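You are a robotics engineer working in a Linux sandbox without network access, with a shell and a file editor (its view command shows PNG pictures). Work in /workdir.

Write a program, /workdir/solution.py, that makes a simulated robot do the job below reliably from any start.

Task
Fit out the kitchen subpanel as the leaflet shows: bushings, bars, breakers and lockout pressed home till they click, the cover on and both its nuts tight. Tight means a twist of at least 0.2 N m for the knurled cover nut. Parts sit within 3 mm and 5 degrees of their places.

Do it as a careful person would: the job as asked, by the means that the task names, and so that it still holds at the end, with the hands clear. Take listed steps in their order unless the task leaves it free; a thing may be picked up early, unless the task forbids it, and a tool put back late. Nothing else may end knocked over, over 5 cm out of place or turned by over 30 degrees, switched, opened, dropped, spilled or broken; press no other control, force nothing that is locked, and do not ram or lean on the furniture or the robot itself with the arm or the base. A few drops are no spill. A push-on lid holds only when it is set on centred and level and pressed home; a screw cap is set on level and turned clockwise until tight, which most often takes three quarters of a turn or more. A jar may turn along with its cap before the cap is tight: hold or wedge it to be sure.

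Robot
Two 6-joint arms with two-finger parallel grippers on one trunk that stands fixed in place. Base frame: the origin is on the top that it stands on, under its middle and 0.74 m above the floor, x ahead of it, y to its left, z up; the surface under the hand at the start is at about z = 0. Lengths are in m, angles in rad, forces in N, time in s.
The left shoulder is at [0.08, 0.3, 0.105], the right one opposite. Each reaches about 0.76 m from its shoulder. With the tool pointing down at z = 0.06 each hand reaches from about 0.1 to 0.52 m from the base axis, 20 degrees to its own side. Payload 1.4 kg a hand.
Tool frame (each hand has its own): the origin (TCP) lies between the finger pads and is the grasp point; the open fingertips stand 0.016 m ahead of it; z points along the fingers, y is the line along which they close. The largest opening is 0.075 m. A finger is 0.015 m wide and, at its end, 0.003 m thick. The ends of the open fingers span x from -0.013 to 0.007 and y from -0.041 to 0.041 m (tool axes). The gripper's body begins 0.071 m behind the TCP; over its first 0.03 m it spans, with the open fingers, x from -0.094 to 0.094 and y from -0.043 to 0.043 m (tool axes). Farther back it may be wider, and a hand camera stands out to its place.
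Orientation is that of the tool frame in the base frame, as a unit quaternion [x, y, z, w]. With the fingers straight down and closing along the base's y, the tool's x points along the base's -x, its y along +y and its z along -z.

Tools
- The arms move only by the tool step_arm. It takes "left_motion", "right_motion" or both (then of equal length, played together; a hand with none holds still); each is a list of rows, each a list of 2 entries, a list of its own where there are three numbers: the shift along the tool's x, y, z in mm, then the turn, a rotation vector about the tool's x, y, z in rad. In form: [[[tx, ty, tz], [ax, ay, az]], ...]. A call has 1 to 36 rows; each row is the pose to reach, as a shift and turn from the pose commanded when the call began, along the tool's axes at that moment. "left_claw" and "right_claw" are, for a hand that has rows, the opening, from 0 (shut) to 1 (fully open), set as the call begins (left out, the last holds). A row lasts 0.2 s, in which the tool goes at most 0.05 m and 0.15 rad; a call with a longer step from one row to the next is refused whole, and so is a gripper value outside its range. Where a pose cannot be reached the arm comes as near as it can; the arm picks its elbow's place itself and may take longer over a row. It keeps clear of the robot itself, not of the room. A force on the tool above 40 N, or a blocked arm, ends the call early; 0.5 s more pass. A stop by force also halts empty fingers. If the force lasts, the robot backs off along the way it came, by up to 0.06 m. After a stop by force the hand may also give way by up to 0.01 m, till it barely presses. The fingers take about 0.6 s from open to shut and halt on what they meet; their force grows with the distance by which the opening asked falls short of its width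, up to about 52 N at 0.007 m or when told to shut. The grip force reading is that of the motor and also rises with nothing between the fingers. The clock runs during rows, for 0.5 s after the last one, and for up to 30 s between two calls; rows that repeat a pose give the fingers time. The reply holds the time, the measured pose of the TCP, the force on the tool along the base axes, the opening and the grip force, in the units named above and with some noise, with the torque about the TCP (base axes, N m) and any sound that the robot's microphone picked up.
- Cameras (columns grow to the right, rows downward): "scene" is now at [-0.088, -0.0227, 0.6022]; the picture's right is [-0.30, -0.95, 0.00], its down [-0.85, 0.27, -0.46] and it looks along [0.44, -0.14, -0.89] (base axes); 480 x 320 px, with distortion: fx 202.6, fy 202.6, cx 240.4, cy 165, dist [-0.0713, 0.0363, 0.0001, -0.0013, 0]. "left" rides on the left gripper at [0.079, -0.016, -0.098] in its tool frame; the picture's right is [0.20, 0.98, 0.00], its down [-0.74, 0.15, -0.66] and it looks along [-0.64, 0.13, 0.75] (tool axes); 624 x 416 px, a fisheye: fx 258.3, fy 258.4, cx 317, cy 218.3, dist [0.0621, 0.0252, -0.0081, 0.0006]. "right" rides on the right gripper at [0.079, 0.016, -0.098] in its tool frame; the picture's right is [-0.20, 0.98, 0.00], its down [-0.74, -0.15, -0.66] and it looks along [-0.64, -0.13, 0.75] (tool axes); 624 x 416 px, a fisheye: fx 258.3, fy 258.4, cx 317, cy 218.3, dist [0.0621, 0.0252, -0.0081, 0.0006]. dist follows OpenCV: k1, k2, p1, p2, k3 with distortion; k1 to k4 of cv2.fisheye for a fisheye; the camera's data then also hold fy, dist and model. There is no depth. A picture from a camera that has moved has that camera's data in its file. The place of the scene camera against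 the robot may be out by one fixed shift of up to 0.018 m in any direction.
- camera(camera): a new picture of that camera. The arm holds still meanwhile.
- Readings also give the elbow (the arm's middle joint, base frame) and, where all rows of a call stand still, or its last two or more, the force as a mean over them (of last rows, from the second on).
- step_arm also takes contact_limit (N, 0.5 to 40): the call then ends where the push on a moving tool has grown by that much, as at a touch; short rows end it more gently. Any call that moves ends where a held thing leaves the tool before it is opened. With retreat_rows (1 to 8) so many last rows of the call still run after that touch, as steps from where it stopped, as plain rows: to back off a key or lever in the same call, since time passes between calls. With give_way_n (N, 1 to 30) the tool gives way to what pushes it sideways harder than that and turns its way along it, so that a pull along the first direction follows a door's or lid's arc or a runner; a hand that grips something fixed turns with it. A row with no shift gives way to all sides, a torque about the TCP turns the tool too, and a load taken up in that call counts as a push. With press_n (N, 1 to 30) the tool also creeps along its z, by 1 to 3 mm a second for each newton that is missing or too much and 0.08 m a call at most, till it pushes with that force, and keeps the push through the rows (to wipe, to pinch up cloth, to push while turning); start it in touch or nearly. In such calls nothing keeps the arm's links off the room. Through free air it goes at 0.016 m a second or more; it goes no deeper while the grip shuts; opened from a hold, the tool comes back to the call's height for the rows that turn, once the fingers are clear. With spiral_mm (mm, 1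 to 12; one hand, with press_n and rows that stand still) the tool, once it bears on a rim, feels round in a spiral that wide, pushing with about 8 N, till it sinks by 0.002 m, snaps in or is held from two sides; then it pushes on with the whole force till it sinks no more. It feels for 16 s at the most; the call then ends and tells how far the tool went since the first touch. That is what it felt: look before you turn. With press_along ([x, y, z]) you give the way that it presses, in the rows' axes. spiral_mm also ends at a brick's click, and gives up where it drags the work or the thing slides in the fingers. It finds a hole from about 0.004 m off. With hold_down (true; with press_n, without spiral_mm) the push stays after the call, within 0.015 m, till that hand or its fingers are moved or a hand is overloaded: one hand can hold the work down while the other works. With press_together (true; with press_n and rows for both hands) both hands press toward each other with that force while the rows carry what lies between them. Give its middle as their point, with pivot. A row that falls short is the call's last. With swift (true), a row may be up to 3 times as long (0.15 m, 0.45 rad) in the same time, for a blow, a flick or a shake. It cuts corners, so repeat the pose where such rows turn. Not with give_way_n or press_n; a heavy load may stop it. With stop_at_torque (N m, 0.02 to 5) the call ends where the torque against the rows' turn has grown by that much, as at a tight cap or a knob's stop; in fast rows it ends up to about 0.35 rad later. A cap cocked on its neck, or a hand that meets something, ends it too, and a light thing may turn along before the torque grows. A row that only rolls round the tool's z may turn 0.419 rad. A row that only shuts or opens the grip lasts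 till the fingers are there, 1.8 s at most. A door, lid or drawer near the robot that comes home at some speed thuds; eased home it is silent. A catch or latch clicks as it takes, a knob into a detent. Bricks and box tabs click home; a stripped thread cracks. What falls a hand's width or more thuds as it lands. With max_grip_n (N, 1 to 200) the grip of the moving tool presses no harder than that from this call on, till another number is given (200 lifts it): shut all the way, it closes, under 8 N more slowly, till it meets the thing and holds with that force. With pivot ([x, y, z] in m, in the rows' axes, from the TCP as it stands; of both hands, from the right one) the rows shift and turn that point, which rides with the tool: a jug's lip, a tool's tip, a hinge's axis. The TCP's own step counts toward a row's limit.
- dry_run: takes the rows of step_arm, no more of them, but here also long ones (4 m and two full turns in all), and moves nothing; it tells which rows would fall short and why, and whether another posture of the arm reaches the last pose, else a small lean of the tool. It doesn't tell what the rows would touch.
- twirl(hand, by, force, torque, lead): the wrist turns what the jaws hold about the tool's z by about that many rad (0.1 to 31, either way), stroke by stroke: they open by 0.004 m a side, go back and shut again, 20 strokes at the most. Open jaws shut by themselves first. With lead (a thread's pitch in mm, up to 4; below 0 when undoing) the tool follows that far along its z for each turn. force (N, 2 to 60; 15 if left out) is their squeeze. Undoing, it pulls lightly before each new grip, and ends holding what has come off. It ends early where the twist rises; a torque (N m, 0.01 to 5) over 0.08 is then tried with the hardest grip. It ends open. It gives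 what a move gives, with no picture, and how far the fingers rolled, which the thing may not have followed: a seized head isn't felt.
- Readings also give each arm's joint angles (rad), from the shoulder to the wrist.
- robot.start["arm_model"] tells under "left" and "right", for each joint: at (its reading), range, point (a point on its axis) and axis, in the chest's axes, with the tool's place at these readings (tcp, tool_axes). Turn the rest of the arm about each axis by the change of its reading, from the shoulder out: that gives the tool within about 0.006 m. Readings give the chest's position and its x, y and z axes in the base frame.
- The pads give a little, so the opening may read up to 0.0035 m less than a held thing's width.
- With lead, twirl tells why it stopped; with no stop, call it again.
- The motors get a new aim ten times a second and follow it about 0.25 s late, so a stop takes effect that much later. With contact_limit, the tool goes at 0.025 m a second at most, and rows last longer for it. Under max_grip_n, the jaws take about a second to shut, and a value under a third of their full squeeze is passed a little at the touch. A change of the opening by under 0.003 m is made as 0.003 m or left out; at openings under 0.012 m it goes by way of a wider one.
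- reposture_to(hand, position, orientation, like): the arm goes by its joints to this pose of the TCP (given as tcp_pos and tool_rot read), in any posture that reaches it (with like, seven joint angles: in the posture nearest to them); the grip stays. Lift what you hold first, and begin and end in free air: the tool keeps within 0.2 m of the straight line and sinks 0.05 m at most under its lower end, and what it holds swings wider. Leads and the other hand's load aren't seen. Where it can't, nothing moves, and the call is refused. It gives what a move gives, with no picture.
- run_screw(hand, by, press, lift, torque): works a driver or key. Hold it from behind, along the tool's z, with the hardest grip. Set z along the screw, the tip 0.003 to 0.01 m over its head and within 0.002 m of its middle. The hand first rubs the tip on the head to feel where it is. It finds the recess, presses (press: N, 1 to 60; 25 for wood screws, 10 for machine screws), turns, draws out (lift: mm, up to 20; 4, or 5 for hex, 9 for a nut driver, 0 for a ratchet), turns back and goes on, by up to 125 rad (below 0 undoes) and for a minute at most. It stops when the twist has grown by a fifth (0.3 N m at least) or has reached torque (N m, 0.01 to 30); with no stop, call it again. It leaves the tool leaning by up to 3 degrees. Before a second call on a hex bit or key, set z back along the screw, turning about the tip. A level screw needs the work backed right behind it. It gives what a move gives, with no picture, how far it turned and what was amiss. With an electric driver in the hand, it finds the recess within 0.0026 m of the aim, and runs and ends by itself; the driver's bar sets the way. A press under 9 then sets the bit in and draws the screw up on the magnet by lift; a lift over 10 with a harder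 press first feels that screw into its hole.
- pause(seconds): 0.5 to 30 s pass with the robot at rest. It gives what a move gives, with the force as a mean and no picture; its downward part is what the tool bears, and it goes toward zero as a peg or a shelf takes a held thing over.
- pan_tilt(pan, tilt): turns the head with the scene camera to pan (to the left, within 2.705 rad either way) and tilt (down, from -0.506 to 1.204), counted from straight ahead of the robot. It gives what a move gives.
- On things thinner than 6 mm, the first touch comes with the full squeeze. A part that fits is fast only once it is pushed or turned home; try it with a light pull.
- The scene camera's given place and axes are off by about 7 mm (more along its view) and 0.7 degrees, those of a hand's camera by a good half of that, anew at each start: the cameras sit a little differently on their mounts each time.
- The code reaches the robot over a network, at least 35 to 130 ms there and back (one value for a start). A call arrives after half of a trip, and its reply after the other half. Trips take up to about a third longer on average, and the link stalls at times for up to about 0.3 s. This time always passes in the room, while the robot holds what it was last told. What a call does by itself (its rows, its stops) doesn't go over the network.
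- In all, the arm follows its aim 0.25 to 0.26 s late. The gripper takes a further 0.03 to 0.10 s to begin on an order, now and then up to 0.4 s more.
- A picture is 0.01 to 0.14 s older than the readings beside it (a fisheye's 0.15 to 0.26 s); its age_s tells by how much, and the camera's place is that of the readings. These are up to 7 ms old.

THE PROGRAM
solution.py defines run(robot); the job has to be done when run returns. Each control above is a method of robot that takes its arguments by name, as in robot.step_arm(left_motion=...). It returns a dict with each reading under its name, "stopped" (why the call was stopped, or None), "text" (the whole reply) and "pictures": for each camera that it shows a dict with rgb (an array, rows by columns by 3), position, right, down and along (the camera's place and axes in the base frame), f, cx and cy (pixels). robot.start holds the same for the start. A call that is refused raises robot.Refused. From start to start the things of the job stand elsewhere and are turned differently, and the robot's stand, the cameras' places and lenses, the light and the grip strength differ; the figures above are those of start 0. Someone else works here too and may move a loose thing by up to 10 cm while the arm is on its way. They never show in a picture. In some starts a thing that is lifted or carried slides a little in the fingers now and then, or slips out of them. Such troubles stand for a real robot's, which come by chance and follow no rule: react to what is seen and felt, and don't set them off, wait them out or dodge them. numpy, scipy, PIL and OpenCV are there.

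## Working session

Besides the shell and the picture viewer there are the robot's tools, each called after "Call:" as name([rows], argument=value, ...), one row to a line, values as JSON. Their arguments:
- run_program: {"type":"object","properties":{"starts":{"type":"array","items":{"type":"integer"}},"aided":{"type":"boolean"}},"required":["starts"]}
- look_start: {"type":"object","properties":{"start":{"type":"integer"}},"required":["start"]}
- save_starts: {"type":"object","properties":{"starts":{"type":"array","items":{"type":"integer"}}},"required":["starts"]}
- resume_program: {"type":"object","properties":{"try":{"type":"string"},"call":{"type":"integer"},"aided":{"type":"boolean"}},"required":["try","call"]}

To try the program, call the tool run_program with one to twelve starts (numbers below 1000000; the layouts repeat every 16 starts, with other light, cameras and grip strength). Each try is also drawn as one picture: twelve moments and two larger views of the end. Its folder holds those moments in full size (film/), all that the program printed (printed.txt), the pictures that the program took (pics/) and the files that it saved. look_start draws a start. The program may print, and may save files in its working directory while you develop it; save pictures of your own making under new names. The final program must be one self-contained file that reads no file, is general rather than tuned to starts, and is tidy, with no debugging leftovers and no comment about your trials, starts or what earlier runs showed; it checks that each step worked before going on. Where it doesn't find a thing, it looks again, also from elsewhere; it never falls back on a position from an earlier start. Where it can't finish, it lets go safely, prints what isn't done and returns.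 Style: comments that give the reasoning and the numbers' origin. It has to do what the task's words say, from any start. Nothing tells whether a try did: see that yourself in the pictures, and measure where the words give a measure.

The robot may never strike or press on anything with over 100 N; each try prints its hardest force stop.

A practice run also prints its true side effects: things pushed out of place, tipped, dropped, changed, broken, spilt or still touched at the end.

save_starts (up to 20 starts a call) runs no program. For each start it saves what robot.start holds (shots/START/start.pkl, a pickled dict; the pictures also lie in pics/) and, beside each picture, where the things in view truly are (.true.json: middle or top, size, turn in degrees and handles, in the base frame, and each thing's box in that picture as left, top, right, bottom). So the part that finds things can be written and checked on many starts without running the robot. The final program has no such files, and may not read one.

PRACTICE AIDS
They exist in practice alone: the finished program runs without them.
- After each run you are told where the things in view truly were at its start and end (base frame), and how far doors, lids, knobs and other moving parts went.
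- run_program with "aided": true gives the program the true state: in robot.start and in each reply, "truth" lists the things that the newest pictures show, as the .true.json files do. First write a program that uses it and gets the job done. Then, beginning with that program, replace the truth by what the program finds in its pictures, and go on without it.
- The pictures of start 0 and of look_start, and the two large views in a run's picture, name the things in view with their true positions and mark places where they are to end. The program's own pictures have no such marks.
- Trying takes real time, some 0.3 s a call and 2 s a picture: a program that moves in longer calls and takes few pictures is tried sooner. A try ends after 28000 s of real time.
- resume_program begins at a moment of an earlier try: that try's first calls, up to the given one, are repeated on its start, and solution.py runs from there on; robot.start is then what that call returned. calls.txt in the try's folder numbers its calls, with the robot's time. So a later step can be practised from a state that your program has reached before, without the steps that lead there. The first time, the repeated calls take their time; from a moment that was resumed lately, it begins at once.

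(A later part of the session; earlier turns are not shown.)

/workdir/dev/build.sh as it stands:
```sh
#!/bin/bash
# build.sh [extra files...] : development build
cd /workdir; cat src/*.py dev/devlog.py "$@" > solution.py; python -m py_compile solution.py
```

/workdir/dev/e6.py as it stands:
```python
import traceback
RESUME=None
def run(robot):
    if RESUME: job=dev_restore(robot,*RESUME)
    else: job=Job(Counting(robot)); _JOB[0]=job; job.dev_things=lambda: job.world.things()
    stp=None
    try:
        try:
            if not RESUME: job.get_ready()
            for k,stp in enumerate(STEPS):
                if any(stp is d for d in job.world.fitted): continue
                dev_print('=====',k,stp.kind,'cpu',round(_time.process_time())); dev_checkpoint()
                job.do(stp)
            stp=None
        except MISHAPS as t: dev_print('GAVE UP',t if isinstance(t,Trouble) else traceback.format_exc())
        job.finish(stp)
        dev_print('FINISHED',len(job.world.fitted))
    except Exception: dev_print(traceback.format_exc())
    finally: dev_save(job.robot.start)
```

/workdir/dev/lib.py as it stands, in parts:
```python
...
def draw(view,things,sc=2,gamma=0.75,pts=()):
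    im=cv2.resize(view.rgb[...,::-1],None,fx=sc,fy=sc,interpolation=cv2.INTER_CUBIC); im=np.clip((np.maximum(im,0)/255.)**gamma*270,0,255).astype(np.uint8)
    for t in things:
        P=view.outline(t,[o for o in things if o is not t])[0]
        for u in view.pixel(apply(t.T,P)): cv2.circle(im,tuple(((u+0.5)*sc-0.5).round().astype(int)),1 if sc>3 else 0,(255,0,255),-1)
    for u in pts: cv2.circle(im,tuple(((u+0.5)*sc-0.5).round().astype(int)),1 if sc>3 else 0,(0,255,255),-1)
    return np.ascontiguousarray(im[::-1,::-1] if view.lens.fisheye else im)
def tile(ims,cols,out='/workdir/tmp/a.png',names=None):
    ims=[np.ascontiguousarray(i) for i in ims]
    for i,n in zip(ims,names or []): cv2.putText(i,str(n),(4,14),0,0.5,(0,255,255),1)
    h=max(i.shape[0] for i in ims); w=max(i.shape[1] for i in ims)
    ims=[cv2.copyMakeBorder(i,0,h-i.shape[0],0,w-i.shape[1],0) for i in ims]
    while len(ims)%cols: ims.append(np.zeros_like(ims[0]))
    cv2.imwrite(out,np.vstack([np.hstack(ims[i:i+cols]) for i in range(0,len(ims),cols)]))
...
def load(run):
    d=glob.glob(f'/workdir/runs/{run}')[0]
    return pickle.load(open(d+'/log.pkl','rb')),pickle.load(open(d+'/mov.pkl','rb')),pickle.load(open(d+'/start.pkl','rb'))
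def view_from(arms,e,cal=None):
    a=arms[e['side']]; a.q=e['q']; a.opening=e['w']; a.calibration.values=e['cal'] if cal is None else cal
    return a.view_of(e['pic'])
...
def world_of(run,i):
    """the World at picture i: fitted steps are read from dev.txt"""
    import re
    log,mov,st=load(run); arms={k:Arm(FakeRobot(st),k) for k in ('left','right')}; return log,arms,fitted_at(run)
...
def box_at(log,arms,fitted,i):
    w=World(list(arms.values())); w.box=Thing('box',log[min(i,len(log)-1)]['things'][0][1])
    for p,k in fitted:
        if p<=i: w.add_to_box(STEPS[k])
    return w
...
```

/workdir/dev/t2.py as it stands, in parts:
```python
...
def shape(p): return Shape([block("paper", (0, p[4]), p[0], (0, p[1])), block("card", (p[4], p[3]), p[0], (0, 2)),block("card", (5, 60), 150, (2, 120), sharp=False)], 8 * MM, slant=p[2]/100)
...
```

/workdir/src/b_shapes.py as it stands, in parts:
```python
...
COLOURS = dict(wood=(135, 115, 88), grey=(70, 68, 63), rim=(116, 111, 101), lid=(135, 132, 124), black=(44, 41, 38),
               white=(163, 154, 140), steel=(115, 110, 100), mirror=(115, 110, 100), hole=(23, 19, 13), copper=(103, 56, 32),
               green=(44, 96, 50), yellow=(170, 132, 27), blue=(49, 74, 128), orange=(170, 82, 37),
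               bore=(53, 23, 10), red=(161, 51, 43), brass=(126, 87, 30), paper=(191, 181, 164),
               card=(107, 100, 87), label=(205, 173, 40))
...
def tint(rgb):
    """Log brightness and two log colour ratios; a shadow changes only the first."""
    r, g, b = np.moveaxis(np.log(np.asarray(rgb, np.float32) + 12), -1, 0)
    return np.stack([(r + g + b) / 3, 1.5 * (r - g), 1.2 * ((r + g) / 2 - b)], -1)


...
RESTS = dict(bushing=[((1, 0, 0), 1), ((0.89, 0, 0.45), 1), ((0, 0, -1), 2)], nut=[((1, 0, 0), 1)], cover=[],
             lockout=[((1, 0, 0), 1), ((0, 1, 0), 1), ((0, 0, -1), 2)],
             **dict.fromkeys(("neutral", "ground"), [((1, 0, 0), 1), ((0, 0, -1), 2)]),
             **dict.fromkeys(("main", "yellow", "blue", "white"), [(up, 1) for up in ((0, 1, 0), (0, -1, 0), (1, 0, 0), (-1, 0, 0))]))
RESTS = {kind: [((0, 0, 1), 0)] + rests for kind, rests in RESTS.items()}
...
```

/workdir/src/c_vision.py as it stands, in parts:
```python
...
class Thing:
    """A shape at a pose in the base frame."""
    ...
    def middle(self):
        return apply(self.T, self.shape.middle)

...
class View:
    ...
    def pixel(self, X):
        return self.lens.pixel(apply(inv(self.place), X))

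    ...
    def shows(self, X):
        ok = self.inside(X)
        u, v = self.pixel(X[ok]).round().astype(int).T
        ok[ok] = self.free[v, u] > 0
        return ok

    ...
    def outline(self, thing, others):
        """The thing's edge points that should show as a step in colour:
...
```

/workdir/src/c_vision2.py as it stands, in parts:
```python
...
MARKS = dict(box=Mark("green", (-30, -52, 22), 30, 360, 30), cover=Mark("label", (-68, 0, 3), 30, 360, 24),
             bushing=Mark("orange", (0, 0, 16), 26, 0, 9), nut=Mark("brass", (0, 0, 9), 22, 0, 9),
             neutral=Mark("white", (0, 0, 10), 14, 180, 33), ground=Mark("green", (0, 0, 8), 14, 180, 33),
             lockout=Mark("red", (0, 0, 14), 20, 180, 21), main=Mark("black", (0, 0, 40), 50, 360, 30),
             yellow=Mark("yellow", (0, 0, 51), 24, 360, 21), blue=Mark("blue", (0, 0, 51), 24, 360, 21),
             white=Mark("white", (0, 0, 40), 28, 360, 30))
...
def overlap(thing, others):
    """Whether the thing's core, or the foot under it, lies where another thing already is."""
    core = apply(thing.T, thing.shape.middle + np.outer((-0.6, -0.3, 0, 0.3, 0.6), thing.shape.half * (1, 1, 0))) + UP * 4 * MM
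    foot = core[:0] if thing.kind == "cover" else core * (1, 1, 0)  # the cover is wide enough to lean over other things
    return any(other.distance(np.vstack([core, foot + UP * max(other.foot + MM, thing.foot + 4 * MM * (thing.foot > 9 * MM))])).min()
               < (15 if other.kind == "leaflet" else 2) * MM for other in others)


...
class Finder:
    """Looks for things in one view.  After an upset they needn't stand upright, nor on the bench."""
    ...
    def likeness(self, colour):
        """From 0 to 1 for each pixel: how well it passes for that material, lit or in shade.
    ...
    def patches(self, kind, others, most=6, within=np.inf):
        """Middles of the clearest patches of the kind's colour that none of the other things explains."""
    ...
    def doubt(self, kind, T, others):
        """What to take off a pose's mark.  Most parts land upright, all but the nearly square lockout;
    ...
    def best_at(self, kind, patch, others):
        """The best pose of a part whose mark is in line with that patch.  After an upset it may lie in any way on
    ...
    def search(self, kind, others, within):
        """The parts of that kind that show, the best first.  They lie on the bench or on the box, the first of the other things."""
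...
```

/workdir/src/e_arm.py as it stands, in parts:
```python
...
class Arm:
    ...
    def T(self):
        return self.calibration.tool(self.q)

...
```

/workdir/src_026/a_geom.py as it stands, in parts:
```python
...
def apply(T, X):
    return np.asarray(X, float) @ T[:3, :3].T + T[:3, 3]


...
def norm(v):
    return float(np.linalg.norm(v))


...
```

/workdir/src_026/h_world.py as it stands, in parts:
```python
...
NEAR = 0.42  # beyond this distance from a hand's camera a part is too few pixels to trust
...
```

```bash
cd /workdir/dev && cat > t89.py <<'E'
from lib import *
run=sys.argv[1]; kind=sys.argv[2]; log,arms,fitted=world_of(run,0); ims=[]
for i in map(int,sys.argv[3:]):
    e=log[i]; v=view_from(arms,e); w=box_at(log,arms,fitted,i)
    others=[w.box]+[Thing(k,T) for k,T in e['things'][1:] if k!=kind]
    for upset in (False,True):
        f=Finder(v,upset); P=f.patches(kind,others,within=NEAR); print(i,upset,'patches',np.round(P,3).tolist())
        for p in P:
            mark,fit=f.best_at(kind,p,others)
            if fit: print('    mark %.2f share %.2f n %d doubt %.2f'%(mark,fit.share,fit.count,f.doubt(kind,fit.T,others)),fit.T[:3,3],fit.T[2,:3],overlap(Thing(kind,fit.T),others))
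    im=draw(v,[],1); l=f.likeness(MARKS[kind].colour)[::-1,::-1]; ims+=[im,np.uint8(np.dstack([l]*3)*255)]
    if len(sys.argv)>3:
        uv=v.pixel(np.array([(0.118,0.032,0.006)]))[0].round().astype(int); print('  tint',f.tint[uv[1]-6:uv[1]+7:2,uv[0]].round(2).tolist(),tint(COLOURS[MARKS[kind].colour]))
tile(ims,2)
E
python t89.py 026_start206 ground 61 63 68; grep -n "COLOURS = " -A5 ../src/b_shapes.py
```

```text
61 False patches []
61 True patches []
  tint [[4.329999923706055, -0.47999998927116394, 0.4699999988079071], [4.380000114440918, -0.5600000023841858, 0.38999998569488525], [4.369999885559082, -0.23000000417232513, 0.38999998569488525], [4.590000152587891, 0.07000000029802322, 0.30000001192092896], [5.03000020980835, 0.07999999821186066, 0.14000000059604645], [5.019999980926514, 0.09000000357627869, 0.14000000059604645], [5.03000020980835, 0.05999999865889549, 0.12999999523162842]] [ 4.278 -0.985  0.272]
63 False patches []
63 True patches []
  tint [[5.150000095367432, 0.019999999552965164, 0.05999999865889549], [5.03000020980835, 0.029999999329447746, 0.09000000357627869], [4.880000114440918, 0.03999999910593033, 0.11999999731779099], [4.710000038146973, 0.05999999865889549, 0.15000000596046448], [4.579999923706055, 0.05999999865889549, 0.20999999344348907], [4.429999828338623, 0.10000000149011612, 0.2800000011920929], [4.329999923706055, 0.07000000029802322, 0.3499999940395355]] [ 4.278 -0.985  0.272]
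68 False patches [[0.116, 0.036, 0.008], [0.136, 0.0, 0.008]]
    mark 0.23 share 0.97 n 165 doubt 0.00 [0.122 0.034 0.002] [0.018 0.019 1.   ] False
68 True patches [[0.116, 0.036, 0.008], [0.136, 0.0, 0.008]]
    mark 0.23 share 0.97 n 165 doubt 0.00 [0.122 0.034 0.002] [0.018 0.019 1.   ] False
  tint [[4.75, 0.2199999988079071, 0.4000000059604645], [4.650000095367432, 0.07999999821186066, 0.4000000059604645], [4.230000019073486, -0.4099999964237213, 0.49000000953674316], [4.070000171661377, -0.8700000047683716, 0.4300000071525574], [4.159999847412109, -0.8500000238418579, 0.3700000047683716], [4.389999866485596, -0.33000001311302185, 0.3400000035762787], [4.150000095367432, 0.10000000149011612, 0.5]] [ 4.278 -0.985  0.272]
11:COLOURS = dict(wood=(135, 115, 88), grey=(70, 68, 63), rim=(116, 111, 101), lid=(135, 132, 124), black=(44, 41, 38),
12-               white=(163, 154, 140), steel=(115, 110, 100), mirror=(115, 110, 100), hole=(23, 19, 13), copper=(103, 56, 32),
13-               green=(44, 96, 50), yellow=(170, 132, 27), blue=(49, 74, 128), orange=(170, 82, 37),
14-               bore=(53, 23, 10), red=(161, 51, 43), brass=(126, 87, 30), paper=(191, 181, 164),
15-               card=(107, 100, 87), label=(205, 173, 40))
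16-# The light comes from above: upright faces are this much darker, in logs, but for those that the bench lights up.
```

```bash
cd /workdir/dev && cat t54.py; echo ------; grep -l "set2()" t*.py | tr '\n' ' '; echo; cat mkset2.py; sed -n '/def tint/,/^$/p' ../src/*.py | head -12
```

```text
from lib import *
# false positives after an upset
run=sys.argv[1]; log,arms,fitted=world_of(run,0); n=0
for i in range(int(sys.argv[2]),len(log),int(sys.argv[3])):
    e=log[i]; v=view_from(arms,e); w=box_at(log,arms,fitted,i); things=[w.box]+[Thing(k,T) for k,T in e['things'][1:]]
    if e['held']: things.append(Thing(e['held'][0],e['T']@e['held'][1]))
    f=Finder(v,True); t0=time.time(); out=[]
    for kind in RESTS:
        for p in f.search(kind,things,NEAR):
            m,fit=f.confirm(kind,p.T,things); out.append((kind,p.middle.round(3).tolist(),p.T[2,:3].round(1).tolist(),round(p.foot*1000),round(float(m),2),fit.count))
    print(i,e['name'],'%.0fs'%(time.time()-t0),out,flush=True)
------
t14.py t18.py t22.py t23.py t24.py 
# pictures of the right hand with the box and the part at work, refitted
exec(open('/workdir/dev/lib.py').read())
out=[]
for run in sys.argv[1:]:
    log,arms,fitted=world_of(run,0)
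    for i,e in enumerate(log):
        if e['name']=='cal' or not e['things']: continue
        v=view_from(arms,e); a=arms[e['side']]; w=box_at(log,arms,fitted,i+(e['name']=='check'))
        things=[Thing(*t) for t in e['things'][1:]]
        held=[Thing(e['held'][0],a.T@e['held'][1])] if e['held'] else []
        out.append(dict(run=run,i=i,name=e['name'],pic=e['pic'],place=v.place,free=v.free,box=w.box.T,fitted=[k for p,k in fitted if p<=i+(e['name']=='check')],things=[(t.kind,t.T) for t in things],held=[(t.kind,t.T) for t in held],tcp=a.T))
pickle.dump(out,open('/workdir/tmp/set2.pkl','wb')); print(len(out))
def tint(rgb):
    """Log brightness and two log colour ratios; a shadow changes only the first."""
    r, g, b = np.moveaxis(np.log(np.asarray(rgb, np.float32) + 12), -1, 0)
    return np.stack([(r + g + b) / 3, 1.5 * (r - g), 1.2 * ((r + g) / 2 - b)], -1)
```

```bash
cd /workdir/dev && cat > t90.py <<'E'
from lib import *
from collections import defaultdict
# how often a known upright part is found afresh, and false finds
R=defaultdict(list); FP=[]; miss=[]
for run in sys.argv[2:]:
    log,arms,fitted=world_of(run,0)
    idx=[i for i,e in enumerate(log[:-1]) if e['name'] in('survey','pick') and not e['held'] and e['things']][::3]
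    for i in idx:
        e=log[i]; v=view_from(arms,e); w=box_at(log,arms,fitted,i); things=[w.box]+[Thing(k,T) for k,T in log[i+1]['things'][1:]]
        if log[i+1]['held']: things+=[Thing(k,T) for k,T in e['things'] if k==log[i+1]['held'][0] and not any(norm(T[:3,3]-t.T[:3,3])<0.02 for t in things)]
        f=Finder(v); eye=v.place[:3,3]
        for kind in RESTS:
            own=[t for t in things if t.kind==kind]
            if not own: continue
            others=[t for t in things if t.kind!=kind]; found=f.search(kind,others,NEAR)
            for t in own:
                n=len(v.outline(t,[o for o in things if o is not t])[0]); full=v.shows(apply(t.T,t.shape.points)).mean()
                hit=any(norm((p.middle-t.middle)[:2])<0.02 for p in found)
                if n>=60 and full>0.9 and norm(t.middle-eye)<0.34:
                    R[kind].append(hit)
                    if not hit: miss.append((run,i,kind))
            FP+=[(run,i,kind,p.middle.round(2).tolist()) for p in found if not any(norm((p.middle-t.middle)[:2])<0.03 for t in own)]
pickle.dump((dict(R),FP,miss),open(f'../tmp/det_{sys.argv[1]}.pkl','wb'))
E
cat > t90s.py <<'E'
import pickle,sys,collections
R=collections.defaultdict(list);FP=[];M=[]
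for n in sys.argv[1:]:
    r,fp,m=pickle.load(open(f'/workdir/tmp/det_{n}.pkl','rb')); FP+=fp; M+=m
    for k,v in r.items(): R[k]+=v
print({k:f'{sum(v)}/{len(v)}' for k,v in R.items()}); print('FP',[(a[-3:],)+tuple(b) for a,*b in FP]); print('miss',[(a[-3:],b,c) for a,b,c in M])
E
time (python t90.py a 026_start20{0,1,2,3,4} 026_start209 & python t90.py b 026_start20{5,6,7,8} 026_start21{0,1}; wait); python t90s.py a b
```

```text
{'bushing': '75/75', 'yellow': '93/93', 'blue': '58/59', 'nut': '52/52', 'ground': '17/29', 'white': '16/16', 'neutral': '16/17', 'lockout': '28/28', 'main': '12/14', 'cover': '5/5'}
FP [('209', 13, 'neutral', [0.12, -0.38, 0.01])]
miss [('200', 37, 'blue'), ('200', 76, 'ground'), ('201', 34, 'main'), ('202', 12, 'ground'), ('202', 37, 'main'), ('203', 41, 'ground'), ('204', 65, 'ground'), ('205', 52, 'ground'), ('206', 45, 'neutral'), ('206', 45, 'ground'), ('206', 53, 'ground'), ('206', 78, 'ground'), ('207', 55, 'ground'), ('208', 35, 'ground'), ('208', 49, 'ground'), ('210', 71, 'ground')]
real	1m26.319s
user	2m46.894s
sys	0m1.070s
```

```bash
cd /workdir; wc -l src/*.py; cat src/c_vision2.py
```

```text
   162 src/a_geom.py
   199 src/b_shapes.py
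   212 src/c_vision.py
   316 src/c_vision2.py
   215 src/d_body.py
   213 src/e_arm.py
   123 src/f_route.py
   129 src/g_grasp.py
    86 src/g_tipped.py
   105 src/h_world.py
   138 src/i_job.py
   630 src/j_job.py
  2528 total


# ----------------------------------------------------------------------------
# Finding: patches of a thing's colour give places to try; there its whole
# colouring is matched for a rough pose, which the edge fit then has to confirm.
# ----------------------------------------------------------------------------

BENCH = np.array([(0.0, -0.8), (0.75, 0.48)])  # the bench top ahead of the robot: least and greatest x, y

# For each kind: the colour that gives it away, that patch's middle and width (mm), the angle after
# which it looks the same (degrees), and how far its middle may be from where the patch seems to be.
Mark = namedtuple("Mark", "colour middle width period span")
MARKS = dict(box=Mark("green", (-30, -52, 22), 30, 360, 30), cover=Mark("label", (-68, 0, 3), 30, 360, 24),
             bushing=Mark("orange", (0, 0, 16), 26, 0, 9), nut=Mark("brass", (0, 0, 9), 22, 0, 9),
             neutral=Mark("white", (0, 0, 10), 14, 180, 33), ground=Mark("green", (0, 0, 8), 14, 180, 33),
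             lockout=Mark("red", (0, 0, 14), 20, 180, 21), main=Mark("black", (0, 0, 40), 50, 360, 30),
             yellow=Mark("yellow", (0, 0, 51), 24, 360, 21), blue=Mark("blue", (0, 0, 51), 24, 360, 21),
             white=Mark("white", (0, 0, 40), 28, 360, 30))
BREAKERS, BARS = ("main", "yellow", "blue", "white"), ("neutral", "ground")
# How a fallen part may lean on something: by these angles (rad) toward its own x, and toward its own y.
LEANING = dict(bushing=((0.45, 2.5), ()), nut=((0.45, 0.9), ()), cover=((0.22, -0.22), (0.2, -0.2)), lockout=((0.7,), (0.4, 0.9)),
               **dict.fromkeys(BARS, ((0.7, 2.3), (0.25, 0.55))),
               **dict.fromkeys(BREAKERS, ((0.35, 0.8, -0.35, -0.8), (0.5, 0.8, 1.1, -0.5, -0.8, -1.1))))
FEW = 28  # fewer edge points than this can't tell whether a thing is there


def grid(xs, ys):
    return np.stack(np.meshgrid(xs, ys, indexing="ij"), -1).reshape(-1, 2)


def on_bench(xy):
    return ((xy >= BENCH[0]) & (xy <= BENCH[1])).all(-1)


def overlap(thing, others):
    """Whether the thing's core, or the foot under it, lies where another thing already is."""
    core = apply(thing.T, thing.shape.middle + np.outer((-0.6, -0.3, 0, 0.3, 0.6), thing.shape.half * (1, 1, 0))) + UP * 4 * MM
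    foot = core[:0] if thing.kind == "cover" else core * (1, 1, 0)  # the cover is wide enough to lean over other things
    return any(other.distance(np.vstack([core, foot + UP * max(other.foot + MM, thing.foot + 4 * MM * (thing.foot > 9 * MM))])).min()
               < (15 if other.kind == "leaflet" else 2) * MM for other in others)


def touches(thing, others, within):
    return any(a.distance(apply(b.T, b.shape.points)).min() < within for other in others for a, b in ((other, thing), (thing, other))
               if norm(other.middle - thing.middle) < other.shape.radius + thing.shape.radius)


def same_places(kind, T):
    """The poses that a part may have at the place T."""
    period = MARKS[kind].period or 15
    return [T @ flat(0, 0, yaw * DEG) for yaw in range(0, 360, period)]


def nearest_rest(kind, T):
    """The pose T in the axes that suit its nearest way to lie, and that way's entry in RESTS."""
    places = same_places(kind, T) if MARKS[kind].period else [T @ flat(0, 0, math.atan2(T[2, 1], T[2, 0]) * (abs(T[2, 2]) < 0.99))]
    return max(((S, *rest) for S in places for rest in RESTS[kind]), key=lambda option: round(option[0][2, :3] @ option[1], 6))


def settled(kind, T):
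    """A part's fitted pose, levelled if it is within 8 degrees of one of its ways to lie."""
    (T, up, _), middle = nearest_rest(kind, T), pose(SHAPES[kind].middle)
    return T @ middle @ pose(R=turn_onto(up, T[2, :3])) @ inv(middle) if T[2, :3] @ up > 0.99 else T


def across(middle, way):
    return np.array([[np.add(middle, (0, y, 0)) + np.multiply(way, s) for s in np.linspace(-7.2, 7.2, 15)] for y in np.linspace(-17, 17, 9)]) * MM


# Upside down, a bushing or a lockout has nearly the same outline, but shows a dark groove where it should be plain.
# For each face that tells: its normal, lines across it, whether it has a groove, and the depth in log brightness
# that lies midway between what plain and grooved faces show.
TELLING = dict(bushing=[(UP, np.array([np.linspace((7, 0, 21.3), (14.3, 0, 21.3), 12) @ rot(UP * a * DEG) for a in range(0, 360, 20)]) * MM, False, 0.033)],
               lockout=[(UP * s, across((0, 0, 10 + 10 * s), (1, 0, 0)), s < 0, 0.18) for s in (1, -1)]
               + [((s, 0, 0), across((8 * s, 0, 10), UP), False, 0.18) for s in (1, -1)])


class Finder:
    """Looks for things in one view.  After an upset they needn't stand upright, nor on the bench."""

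    def __init__(self, view, upset=False):
        self.view, self.upset, self.maps = view, upset, {}
        # Brightness and colour cast differ from picture to picture; the bench's wood is the standard.
        rgb = cv2.GaussianBlur(view.rgb, (0, 0), 0.7)
        spots = np.c_[grid(*np.linspace(*BENCH, 90).T), np.zeros(90 * 90)]
        u, v = view.pixel(spots[view.shows(spots)]).round().astype(int).T
        wood = rgb[v, u][np.linalg.norm((tint(rgb[v, u]) - tint(COLOURS["wood"]))[:, 1:], axis=1) < 0.22]
        self.tint = tint(rgb * (np.divide(COLOURS["wood"], np.median(wood, axis=0)) if len(wood) > 50 else 1))

    def likeness(self, colour):
        """From 0 to 1 for each pixel: how well it passes for that material, lit or in shade.
        Saturation changes with the light far more than hue does."""
        if colour not in self.maps:
            level, a, b = tint(COLOURS[colour])
            strength = math.hypot(a, b)
            light, x, y = np.moveaxis(self.tint, -1, 0)
            # Darker white would be grey; the lockout's hollow is in deep shade.
            darkest = level - dict(white=0.3, paper=0.3, red=1.5).get(colour, 0.6)
            brightest = level + (0.75 if colour == "black" and self.upset else 0.3)  # a fallen breaker's side mirrors the lamps
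            off = ((light - np.clip(light, darkest, brightest)) / 0.12) ** 2 \
                + (((a * x + b * y) / strength - strength) / (0.05 + 0.19 * strength)) ** 2 \
                + ((a * y - b * x) / strength / (0.05 + 0.06 * strength)) ** 2
            self.maps[colour] = np.float32(1 / (1 + (off / 3) ** 2))
        return self.maps[colour]

    def evidence(self, colour, X):
        """For each point: up to 1 where it shows in that colour, down to -1 where bare wood shows, 0 if hidden."""
        if ("evidence", colour) not in self.maps:
            own = self.likeness(colour)
            wood = self.likeness("wood")
            self.maps["evidence", colour] = (own - 0.3 * (1 - own) - 0.7 * wood * (1 - own)) * self.view.free
        uv = self.view.pixel(X).astype(np.float32)
        return cv2.remap(self.maps["evidence", colour], uv, None, cv2.INTER_LINEAR, borderValue=0)

    def patches(self, kind, others, most=6, within=np.inf):
        """Middles of the clearest patches of the kind's colour that none of the other things explains."""
        mark, cell = MARKS[kind], 4 * MM
        xs, ys = (np.arange(a, b, cell) for a, b in BENCH.T)
        X = np.c_[grid(xs, ys), np.full(len(xs) * len(ys), mark.middle[2] * MM)]
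        level = np.zeros(len(X), np.float32)
        eye = self.view.place[:3, 3]
        possible = np.linalg.norm(X - eye, axis=1) < within
        if mark.colour == "white":  # beyond the bench there is wall, as pale as a part
            possible &= on_bench((eye + (X - eye) * eye[2] / (eye[2] - X[0, 2]))[:, :2] - (0, 0.02))
        for other in others * (mark.colour == "black"):  # an arm's shoulder is as dark as the main breaker
            possible &= (other.kind != "pedestal") | (np.linalg.norm((X - other.T[:3, 3])[:, :2], axis=1) > 0.18)
        seen = np.flatnonzero(self.view.shows(X) & possible)
        uv = self.view.pixel(X[seen])
        u, v = uv.round().astype(int).T
        level[seen] = self.likeness(mark.colour)[v, u] * (1 - 0.7 * self.likeness("wood")[v, u])
        coloured = level[seen] > 0.15
        if coloured.any():
            explained = self.view.trace(others, uv[coloured]).thing >= 0
            if self.upset:  # only what has about the same colour explains a patch, give or take some pixels
                explained = np.any([np.linalg.norm((self.view.trace(others, uv[coloured] + d).tint - tint(COLOURS[mark.colour])) * (0.4, 1, 1), axis=1) < 0.4
                                    for d in grid((-4, 0, 4), (-4, 0, 4))], axis=0) & explained
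            level[seen[coloured]] *= ~explained
        level = cv2.GaussianBlur(level.reshape(len(xs), len(ys)), (0, 0), 0.35 * mark.width * MM / cell).ravel()
        found = []
        while len(found) < most and level.max() > 0.17:
            found.append(X[level.argmax()])
            level[np.linalg.norm(X - found[-1], axis=1) < (mark.span + mark.width / 2) * MM] = 0
        return found

    def pattern(self, thing, others):
        """Points on the thing's visible skin and just outside its outline, in its own axes, by colour."""
        view, eye = self.view, self.view.place[:3, 3]
        uv = view.pixel(apply(thing.T, thing.shape.points))
        cell = max(1.0, np.sqrt(np.ptp(uv, axis=0).prod() / (3000 if thing.shape.radius > 0.1 else 350)))
        us, vs = (np.arange(a - 2.5 * cell, b + 2.5 * cell, cell) for a, b in zip(uv.min(0), uv.max(0)))
        uv = grid(us, vs)
        hits, clear = view.trace([thing] + others, uv), view.trace([thing], uv).thing < 0
        skin = hits.thing == 0
        ring = clear & (hits.thing < 0) & (cv2.dilate(np.uint8(skin).reshape(len(us), -1), np.ones((5, 5))).ravel() > 0)
        depth = np.where(skin, hits.depth, norm(thing.middle - eye))
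        P = apply(inv(thing.T), eye + view.rays(uv) * depth[:, None])
        colours = np.array([s.colour for s in thing.shape.solids])[hits.solid * skin]
        return {c: P[skin & (colours == c)] for c in set(colours[skin])}, P[ring]

    def match(self, thing, others, shifts):
        """How well the thing's colouring fits at each level shift of its pose, from -1 to 1."""
        (skin, ring), key = self.pattern(thing, others), MARKS[thing.kind].colour
        if not skin:
            return np.full(len(shifts), -1.0)
        total, weights = 0, 0
        for colour, P in skin.items():  # a small patch of its own colour tells more than its size
            weight = np.sqrt(len(P)) * (2 if colour == key else 1)
            total += weight * self.evidence(colour, apply(thing.T, P[::1 + len(P) // 150]) + shifts[:, None]).mean(1)
            weights += weight
        if len(ring) == 0:
            return total / weights
        spill = self.evidence(key, apply(thing.T, ring[::1 + len(ring) // 150]) + shifts[:, None])
        return total / weights - np.maximum(spill, 0).mean(1)

    def poses_at(self, kind, patch, others, turns=None, rest=np.eye(4)):
        """The likeliest poses, each with its match, of a thing that lies like `rest` with its mark in line with that patch."""
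        mark, eye = MARKS[kind], self.view.place[:3, 3]
        spot, period = apply(rest, np.array(mark.middle) * MM), mark.period if abs(rest[2, 2]) > 0.99 else 360
        patch = eye + (patch - eye) * (spot[2] - eye[2]) / (patch[2] - eye[2])
        steps = np.linspace(-1, 1, 11) * mark.span * MM
        shifts = np.c_[grid(steps, steps), np.zeros(len(steps) ** 2)]
        found = []
        for yaw in np.arange(-period / 2, period / 2 + 1e-3 * (not period), 12) * DEG if turns is None else turns:
            T = flat(*(patch - rot(UP * yaw) @ spot)[:2], yaw) @ rest
            scores = self.match(Thing(kind, T), others, shifts)
            found.append((scores.max(), yaw, shifted(T, shifts[scores.argmax()])))
        best = []
        for score, yaw, T in sorted(found, key=lambda f: -f[0]):
            if all(abs(wrap(yaw - other, (period or 360) * DEG)) > 20 * DEG for _, other, _ in best):
                best.append((score, yaw, T))
        return [(score, T) for score, _, T in best[:3] if score > best[0][0] - 0.15]

    def confirm(self, kind, T, others, reaches=(7, 5, 3, 2, 2)):
        """Fits the edges from a rough pose.  Returns a mark out of 1 for edges and colouring, and the fit."""
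        thing = Thing(kind, T)
        spread = spread_of(6, 3, 8 if thing.tipped or thing.foot > 12 * MM else 1, 10)
        fit = self.view.fit(thing, others, spread_for(T, spread), reaches)
        match = self.match(Thing(kind, fit.T), others, np.zeros((1, 3)))[0] if fit.count >= FEW else 0.0
        return (2 * fit.share + match) / 3 * np.clip(match / 0.25, 0, 1), fit

    def belied(self, kind, T, others):
        """From 0 to 1: how plainly the face that is seen most squarely isn't the one that it should be."""
        sight = unit(self.view.place[:3, 3] - apply(T, SHAPES[kind].middle)) @ T[:3, :3]
        normal, lines, grooved, depth = max(TELLING[kind], key=lambda face: sight @ face[0])
        X = apply(T, lines.reshape(-1, 3))
        uv = self.view.pixel(X)
        shown = self.view.shows(X) & (self.view.trace([Thing(kind, T)] + others, uv).thing == 0)
        light = map_coordinates(self.view.light, uv.T[::-1], order=1, mode="nearest").reshape(len(lines), -1)[shown.reshape(len(lines), -1).all(1)]
        if sight @ normal < 0.45 or len(light) < 4:
            return 0.0
        banks = np.minimum(np.maximum.accumulate(light, 1), np.maximum.accumulate(light[:, ::-1], 1)[:, ::-1])
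        groove = np.clip((np.median((banks - light).max(1)) / depth - 0.7) / 0.6, 0, 1)
        return 1 - groove if grooved else groove

    def doubt(self, kind, T, others):
        """What to take off a pose's mark.  Most parts land upright, all but the nearly square lockout;
        few stay aslant, none with nothing to lean on, and none is sunk in the bench or in another thing."""
        if not self.upset or kind not in RESTS:
            return 0.0
        thing, (T, up, turns) = Thing(kind, T), nearest_rest(kind, T)
        aslant = 0 if T[2, :3] @ up > 0.97 else 0.04 if touches(thing, others, 4 * MM) else 0.15
        sunk = 0.02 * max(0, -thing.foot / MM - 5) + 0.15 * overlap(thing, others)
        return (0.02 if kind == "lockout" else 0.05) * turns + aslant + sunk + 0.25 * (kind in TELLING and self.belied(kind, T, others))

    def best_of(self, kind, poses, others):
        """The best of several rough poses.  Shadows mislead the rough pose of a fallen part, so the best three get a wider try."""
        tried = sorted(((self.confirm(kind, T, others), T) for T in poses), key=lambda t: -t[0][0])
        wider = [self.confirm(kind, T, others, (14, 10, 7, 5, 3, 2, 2)) for (mark, _), T in tried[:3] if self.upset and mark > 0.35]
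        return max([first for first, _ in tried] + wider, key=lambda t: t[0] - self.doubt(kind, t[1].T, others), default=(0.0, None))

    def best_at(self, kind, patch, others):
        """The best pose of a part whose mark is in line with that patch.  After an upset it may lie in any way on
        whatever is under it; failing that, it may lean on something, or lie on the box's rim or in one of its holes."""
        def best_lying(ups, grounds):
            found = [self.poses_at(kind, patch, others, rest=raised(laid(kind, turn_onto(up, UP)), z)) for up in ups for z in grounds]
            least = max(0.05, max(poses[0][0] for poses in found) - 0.3)
            return self.best_of(kind, [T for poses in found for match, T in poses[:2 if self.upset else 3] if match > least], others)

        def worth(tried):
            return tried[0] - self.doubt(kind, tried[1].T, others) if tried[1] else -1

        if not self.upset:
            return best_lying([UP], [0])
        eye, ups = self.view.place[:3, 3], [up for up, _ in RESTS[kind]]
        hit = self.view.trace(others, self.view.pixel(patch[None]))
        ground = max(0, eye[2] + hit.depth[0] * unit(patch - eye)[2])
        tried = [best_lying(ups, [ground])]
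        if -1 < worth(tried[0]) < 0.8:
            toward_x, toward_y = LEANING[kind]
            leaning = [(math.sin(a), 0, math.cos(a)) for a in toward_x] + [(0, math.sin(a), math.cos(a)) for a in toward_y]
            grounds = [z * MM for z in (0, FLOOR - 10.5, RIM) if abs(z * MM - ground) > 4 * MM and others[0].distance(patch[None]) < 0.06]
            tried += [best_lying(leaning, [z]) for z in {0, ground}] + [best_lying(ups, [z]) for z in grounds]
        return max(tried, key=worth)

    def face(self, thing, others):
        """A breaker's ends differ only by its handle and screw, so the evidence of views is added up."""
        if thing.kind in BREAKERS and thing.facing < 0.25:
            (mark, fit), (turned, other) = (self.confirm(thing.kind, thing.T @ flat(0, 0, a), others) for a in (0, np.pi))
            thing.facing += (mark - turned) * min(1.0, fit.count / 200) ** 2
            if thing.facing < 0:
                thing.T, thing.facing = other.T, -thing.facing

    def refind(self, thing, others):
        """Whether a known thing is there (above 0) or gone (below 0), and its fit.  From one posture to the next it
        seems to move some mm.  In shade its colours may fail to match, so many good edges will do alone."""
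        def surety(tried):
            mark, fit = tried
            return max(min(mark - 0.42, fit.share - 0.45), (fit.share - 0.72) if fit.count >= 45 else -1)

        kind, best = thing.kind, self.confirm(thing.kind, thing.T, others)
        patch = apply(thing.T, np.array(MARKS[kind].middle) * MM)
        if surety(best) < 0.2:
            turns = np.array([-12, 0, 12] if MARKS[kind].period or thing.tipped else [0]) * DEG
            poses = self.poses_at(kind, patch, others, turns, raised(thing.T, -thing.foot * (thing.foot < 9 * MM)))
            best = max([best] + [self.confirm(kind, T, others) for _, T in poses], key=surety)
        doubt = self.doubt(kind, best[1].T, others)
        if thing.unsure or doubt > 0.2:
            mark, fit = other = self.best_at(kind, patch, others)
            if fit and surety(other) > 0:
                alike = kind == "lockout" and abs(fit.T[:3, 2] @ best[1].T[:3, 2]) > 0.9  # only its hollow can tell these apart
                best = other if mark - self.doubt(kind, fit.T, others) - best[0] + doubt > (0.12 if alike else 0.02) else best
        return surety(best), best[1]

    def search(self, kind, others, within):
        """The parts of that kind that show, the best first.  They lie on the bench or on the box, the first of the other things."""
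        # In the many ways that it may have fallen, a pale part fits a scrap of paper too, but with under 85 edge points.
        found, least = [], 85 if self.upset and MARKS[kind].colour in ("white", "black") else 45
        for patch in self.patches(kind, others, within=within):
            things = [thing for _, thing in found]
            if self.view.trace(things, self.view.pixel(patch[None]) + grid((-3, 3), (-3, 3))).thing.max() >= 0:
                continue
            mark, fit = self.best_at(kind, patch, others + things)
            if mark > 0.56 and fit.count >= least and not overlap(thing := Thing(kind, fit.T), others + things) \
                    and mark - self.doubt(kind, fit.T, others) > 0.5 and (abs(thing.foot) < 12 * MM or touches(thing, others[:1], 6 * MM)):
                found.append((mark, thing))
        return [thing for _, thing in sorted(found, key=lambda f: -f[0])]

    def leaflet(self, box):
        """The leaflet stands behind the box: its pale lower margin, with wood before and beside it."""
        slant = SHAPES["leaflet"].lean
        edge = [(0, y, z) for y in np.linspace(-0.2, 0.2, 30) for z in (0.003, 0.009)]
        sides = [(0, y, z) for y in (-0.207, -0.2, 0.2, 0.207) for z in np.linspace(0.01, 0.25, 14)]
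        around = [(x, y, 0) for y in np.linspace(-0.22, 0.22, 30) for x in (-0.006, -0.018)]
        around += [(0, y, z) for y in (-0.23, -0.217, 0.217, 0.23) for z in np.linspace(0.0, 0.1, 12)]
        places = apply(box.T, np.c_[grid(np.arange(0.11, 0.31, 0.005), np.arange(-0.2, 0.12, 0.006)), np.zeros(40 * 54)])
        hidden = copy.copy(self.view)
        hidden.free = self.view.free.copy()
        hidden.hide(apply(box.T, box.shape.points), 1)
        paper = (self.likeness("paper") * (self.tint[..., 0] > tint(COLOURS["wood"])[0]) - self.likeness("wood")) * hidden.free
        best = (-np.inf, None)
        for yaw in yaw_of(box.T) + np.arange(-25, 26, 2.5) * DEG:
            inner, outer = (cv2.remap(paper, self.view.pixel(np.array(P) @ slant @ rot(UP * yaw).T + places[:, None])
                                      .astype(np.float32), None, cv2.INTER_LINEAR).mean(1) for P in (edge + sides, around))
            k = (inner - outer).argmax()
            best = max(best, (inner[k] - outer[k], flat(*places[k, :2], yaw)), key=lambda b: b[0])
        return best
```

```bash
cd /workdir/dev; cat t90.py; cat t90s.py; cat t89.py; cat final.sh res.sh
```

```text
from lib import *
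from collections import defaultdict
# how often a known upright part is found afresh, and false finds
R=defaultdict(list); FP=[]; miss=[]
for run in sys.argv[2:]:
    log,arms,fitted=world_of(run,0)
    idx=[i for i,e in enumerate(log[:-1]) if e['name'] in('survey','pick') and not e['held'] and e['things']][::3]
    for i in idx:
        e=log[i]; v=view_from(arms,e); w=box_at(log,arms,fitted,i); things=[w.box]+[Thing(k,T) for k,T in log[i+1]['things'][1:]]
        if log[i+1]['held']: things+=[Thing(k,T) for k,T in e['things'] if k==log[i+1]['held'][0] and not any(norm(T[:3,3]-t.T[:3,3])<0.02 for t in things)]
        f=Finder(v); eye=v.place[:3,3]
        for kind in RESTS:
            own=[t for t in things if t.kind==kind]
            if not own: continue
            others=[t for t in things if t.kind!=kind]; found=f.search(kind,others,NEAR)
            for t in own:
                n=len(v.outline(t,[o for o in things if o is not t])[0]); full=v.shows(apply(t.T,t.shape.points)).mean()
                hit=any(norm((p.middle-t.middle)[:2])<0.02 for p in found)
                if n>=60 and full>0.9 and norm(t.middle-eye)<0.34:
                    R[kind].append(hit)
                    if not hit: miss.append((run,i,kind))
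            FP+=[(run,i,kind,p.middle.round(2).tolist()) for p in found if not any(norm((p.middle-t.middle)[:2])<0.03 for t in own)]
pickle.dump((dict(R),FP,miss),open(f'../tmp/det_{sys.argv[1]}.pkl','wb'))
import pickle,sys,collections
R=collections.defaultdict(list);FP=[];M=[]
for n in sys.argv[1:]:
    r,fp,m=pickle.load(open(f'/workdir/tmp/det_{n}.pkl','rb')); FP+=fp; M+=m
    for k,v in r.items(): R[k]+=v
print({k:f'{sum(v)}/{len(v)}' for k,v in R.items()}); print('FP',[(a[-3:],)+tuple(b) for a,*b in FP]); print('miss',[(a[-3:],b,c) for a,b,c in M])
from lib import *
run=sys.argv[1]; kind=sys.argv[2]; log,arms,fitted=world_of(run,0); ims=[]
for i in map(int,sys.argv[3:]):
    e=log[i]; v=view_from(arms,e); w=box_at(log,arms,fitted,i)
    others=[w.box]+[Thing(k,T) for k,T in e['things'][1:] if k!=kind]
    for upset in (False,True):
        f=Finder(v,upset); P=f.patches(kind,others,within=NEAR); print(i,upset,'patches',np.round(P,3).tolist())
        for p in P:
            mark,fit=f.best_at(kind,p,others)
            if fit: print('    mark %.2f share %.2f n %d doubt %.2f'%(mark,fit.share,fit.count,f.doubt(kind,fit.T,others)),fit.T[:3,3],fit.T[2,:3],overlap(Thing(kind,fit.T),others))
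    im=draw(v,[],1); l=f.likeness(MARKS[kind].colour)[::-1,::-1]; ims+=[im,np.uint8(np.dstack([l]*3)*255)]
    if len(sys.argv)>3:
        uv=v.pixel(np.array([(0.118,0.032,0.006)]))[0].round().astype(int); print('  tint',f.tint[uv[1]-6:uv[1]+7:2,uv[0]].round(2).tolist(),tint(COLOURS[MARKS[kind].colour]))
tile(ims,2)
#!/bin/bash
# final.sh : the program as delivered
cd /workdir; (cat dev/header.txt; cat src/*.py | grep -v '#DEV$') > solution.py; python -m py_compile solution.py && grep -c "dev_" solution.py; wc -l solution.py
#!/bin/bash
# res.sh [run call] : development build, resuming from a checkpoint if given
cd /workdir; if [ -n "$1" ]; then sed "s/^RESUME=None/RESUME=('$1',$2)/" dev/e6.py > tmp/e6r.py; else cp dev/e6.py tmp/e6r.py; fi; dev/build.sh tmp/e6r.py
```

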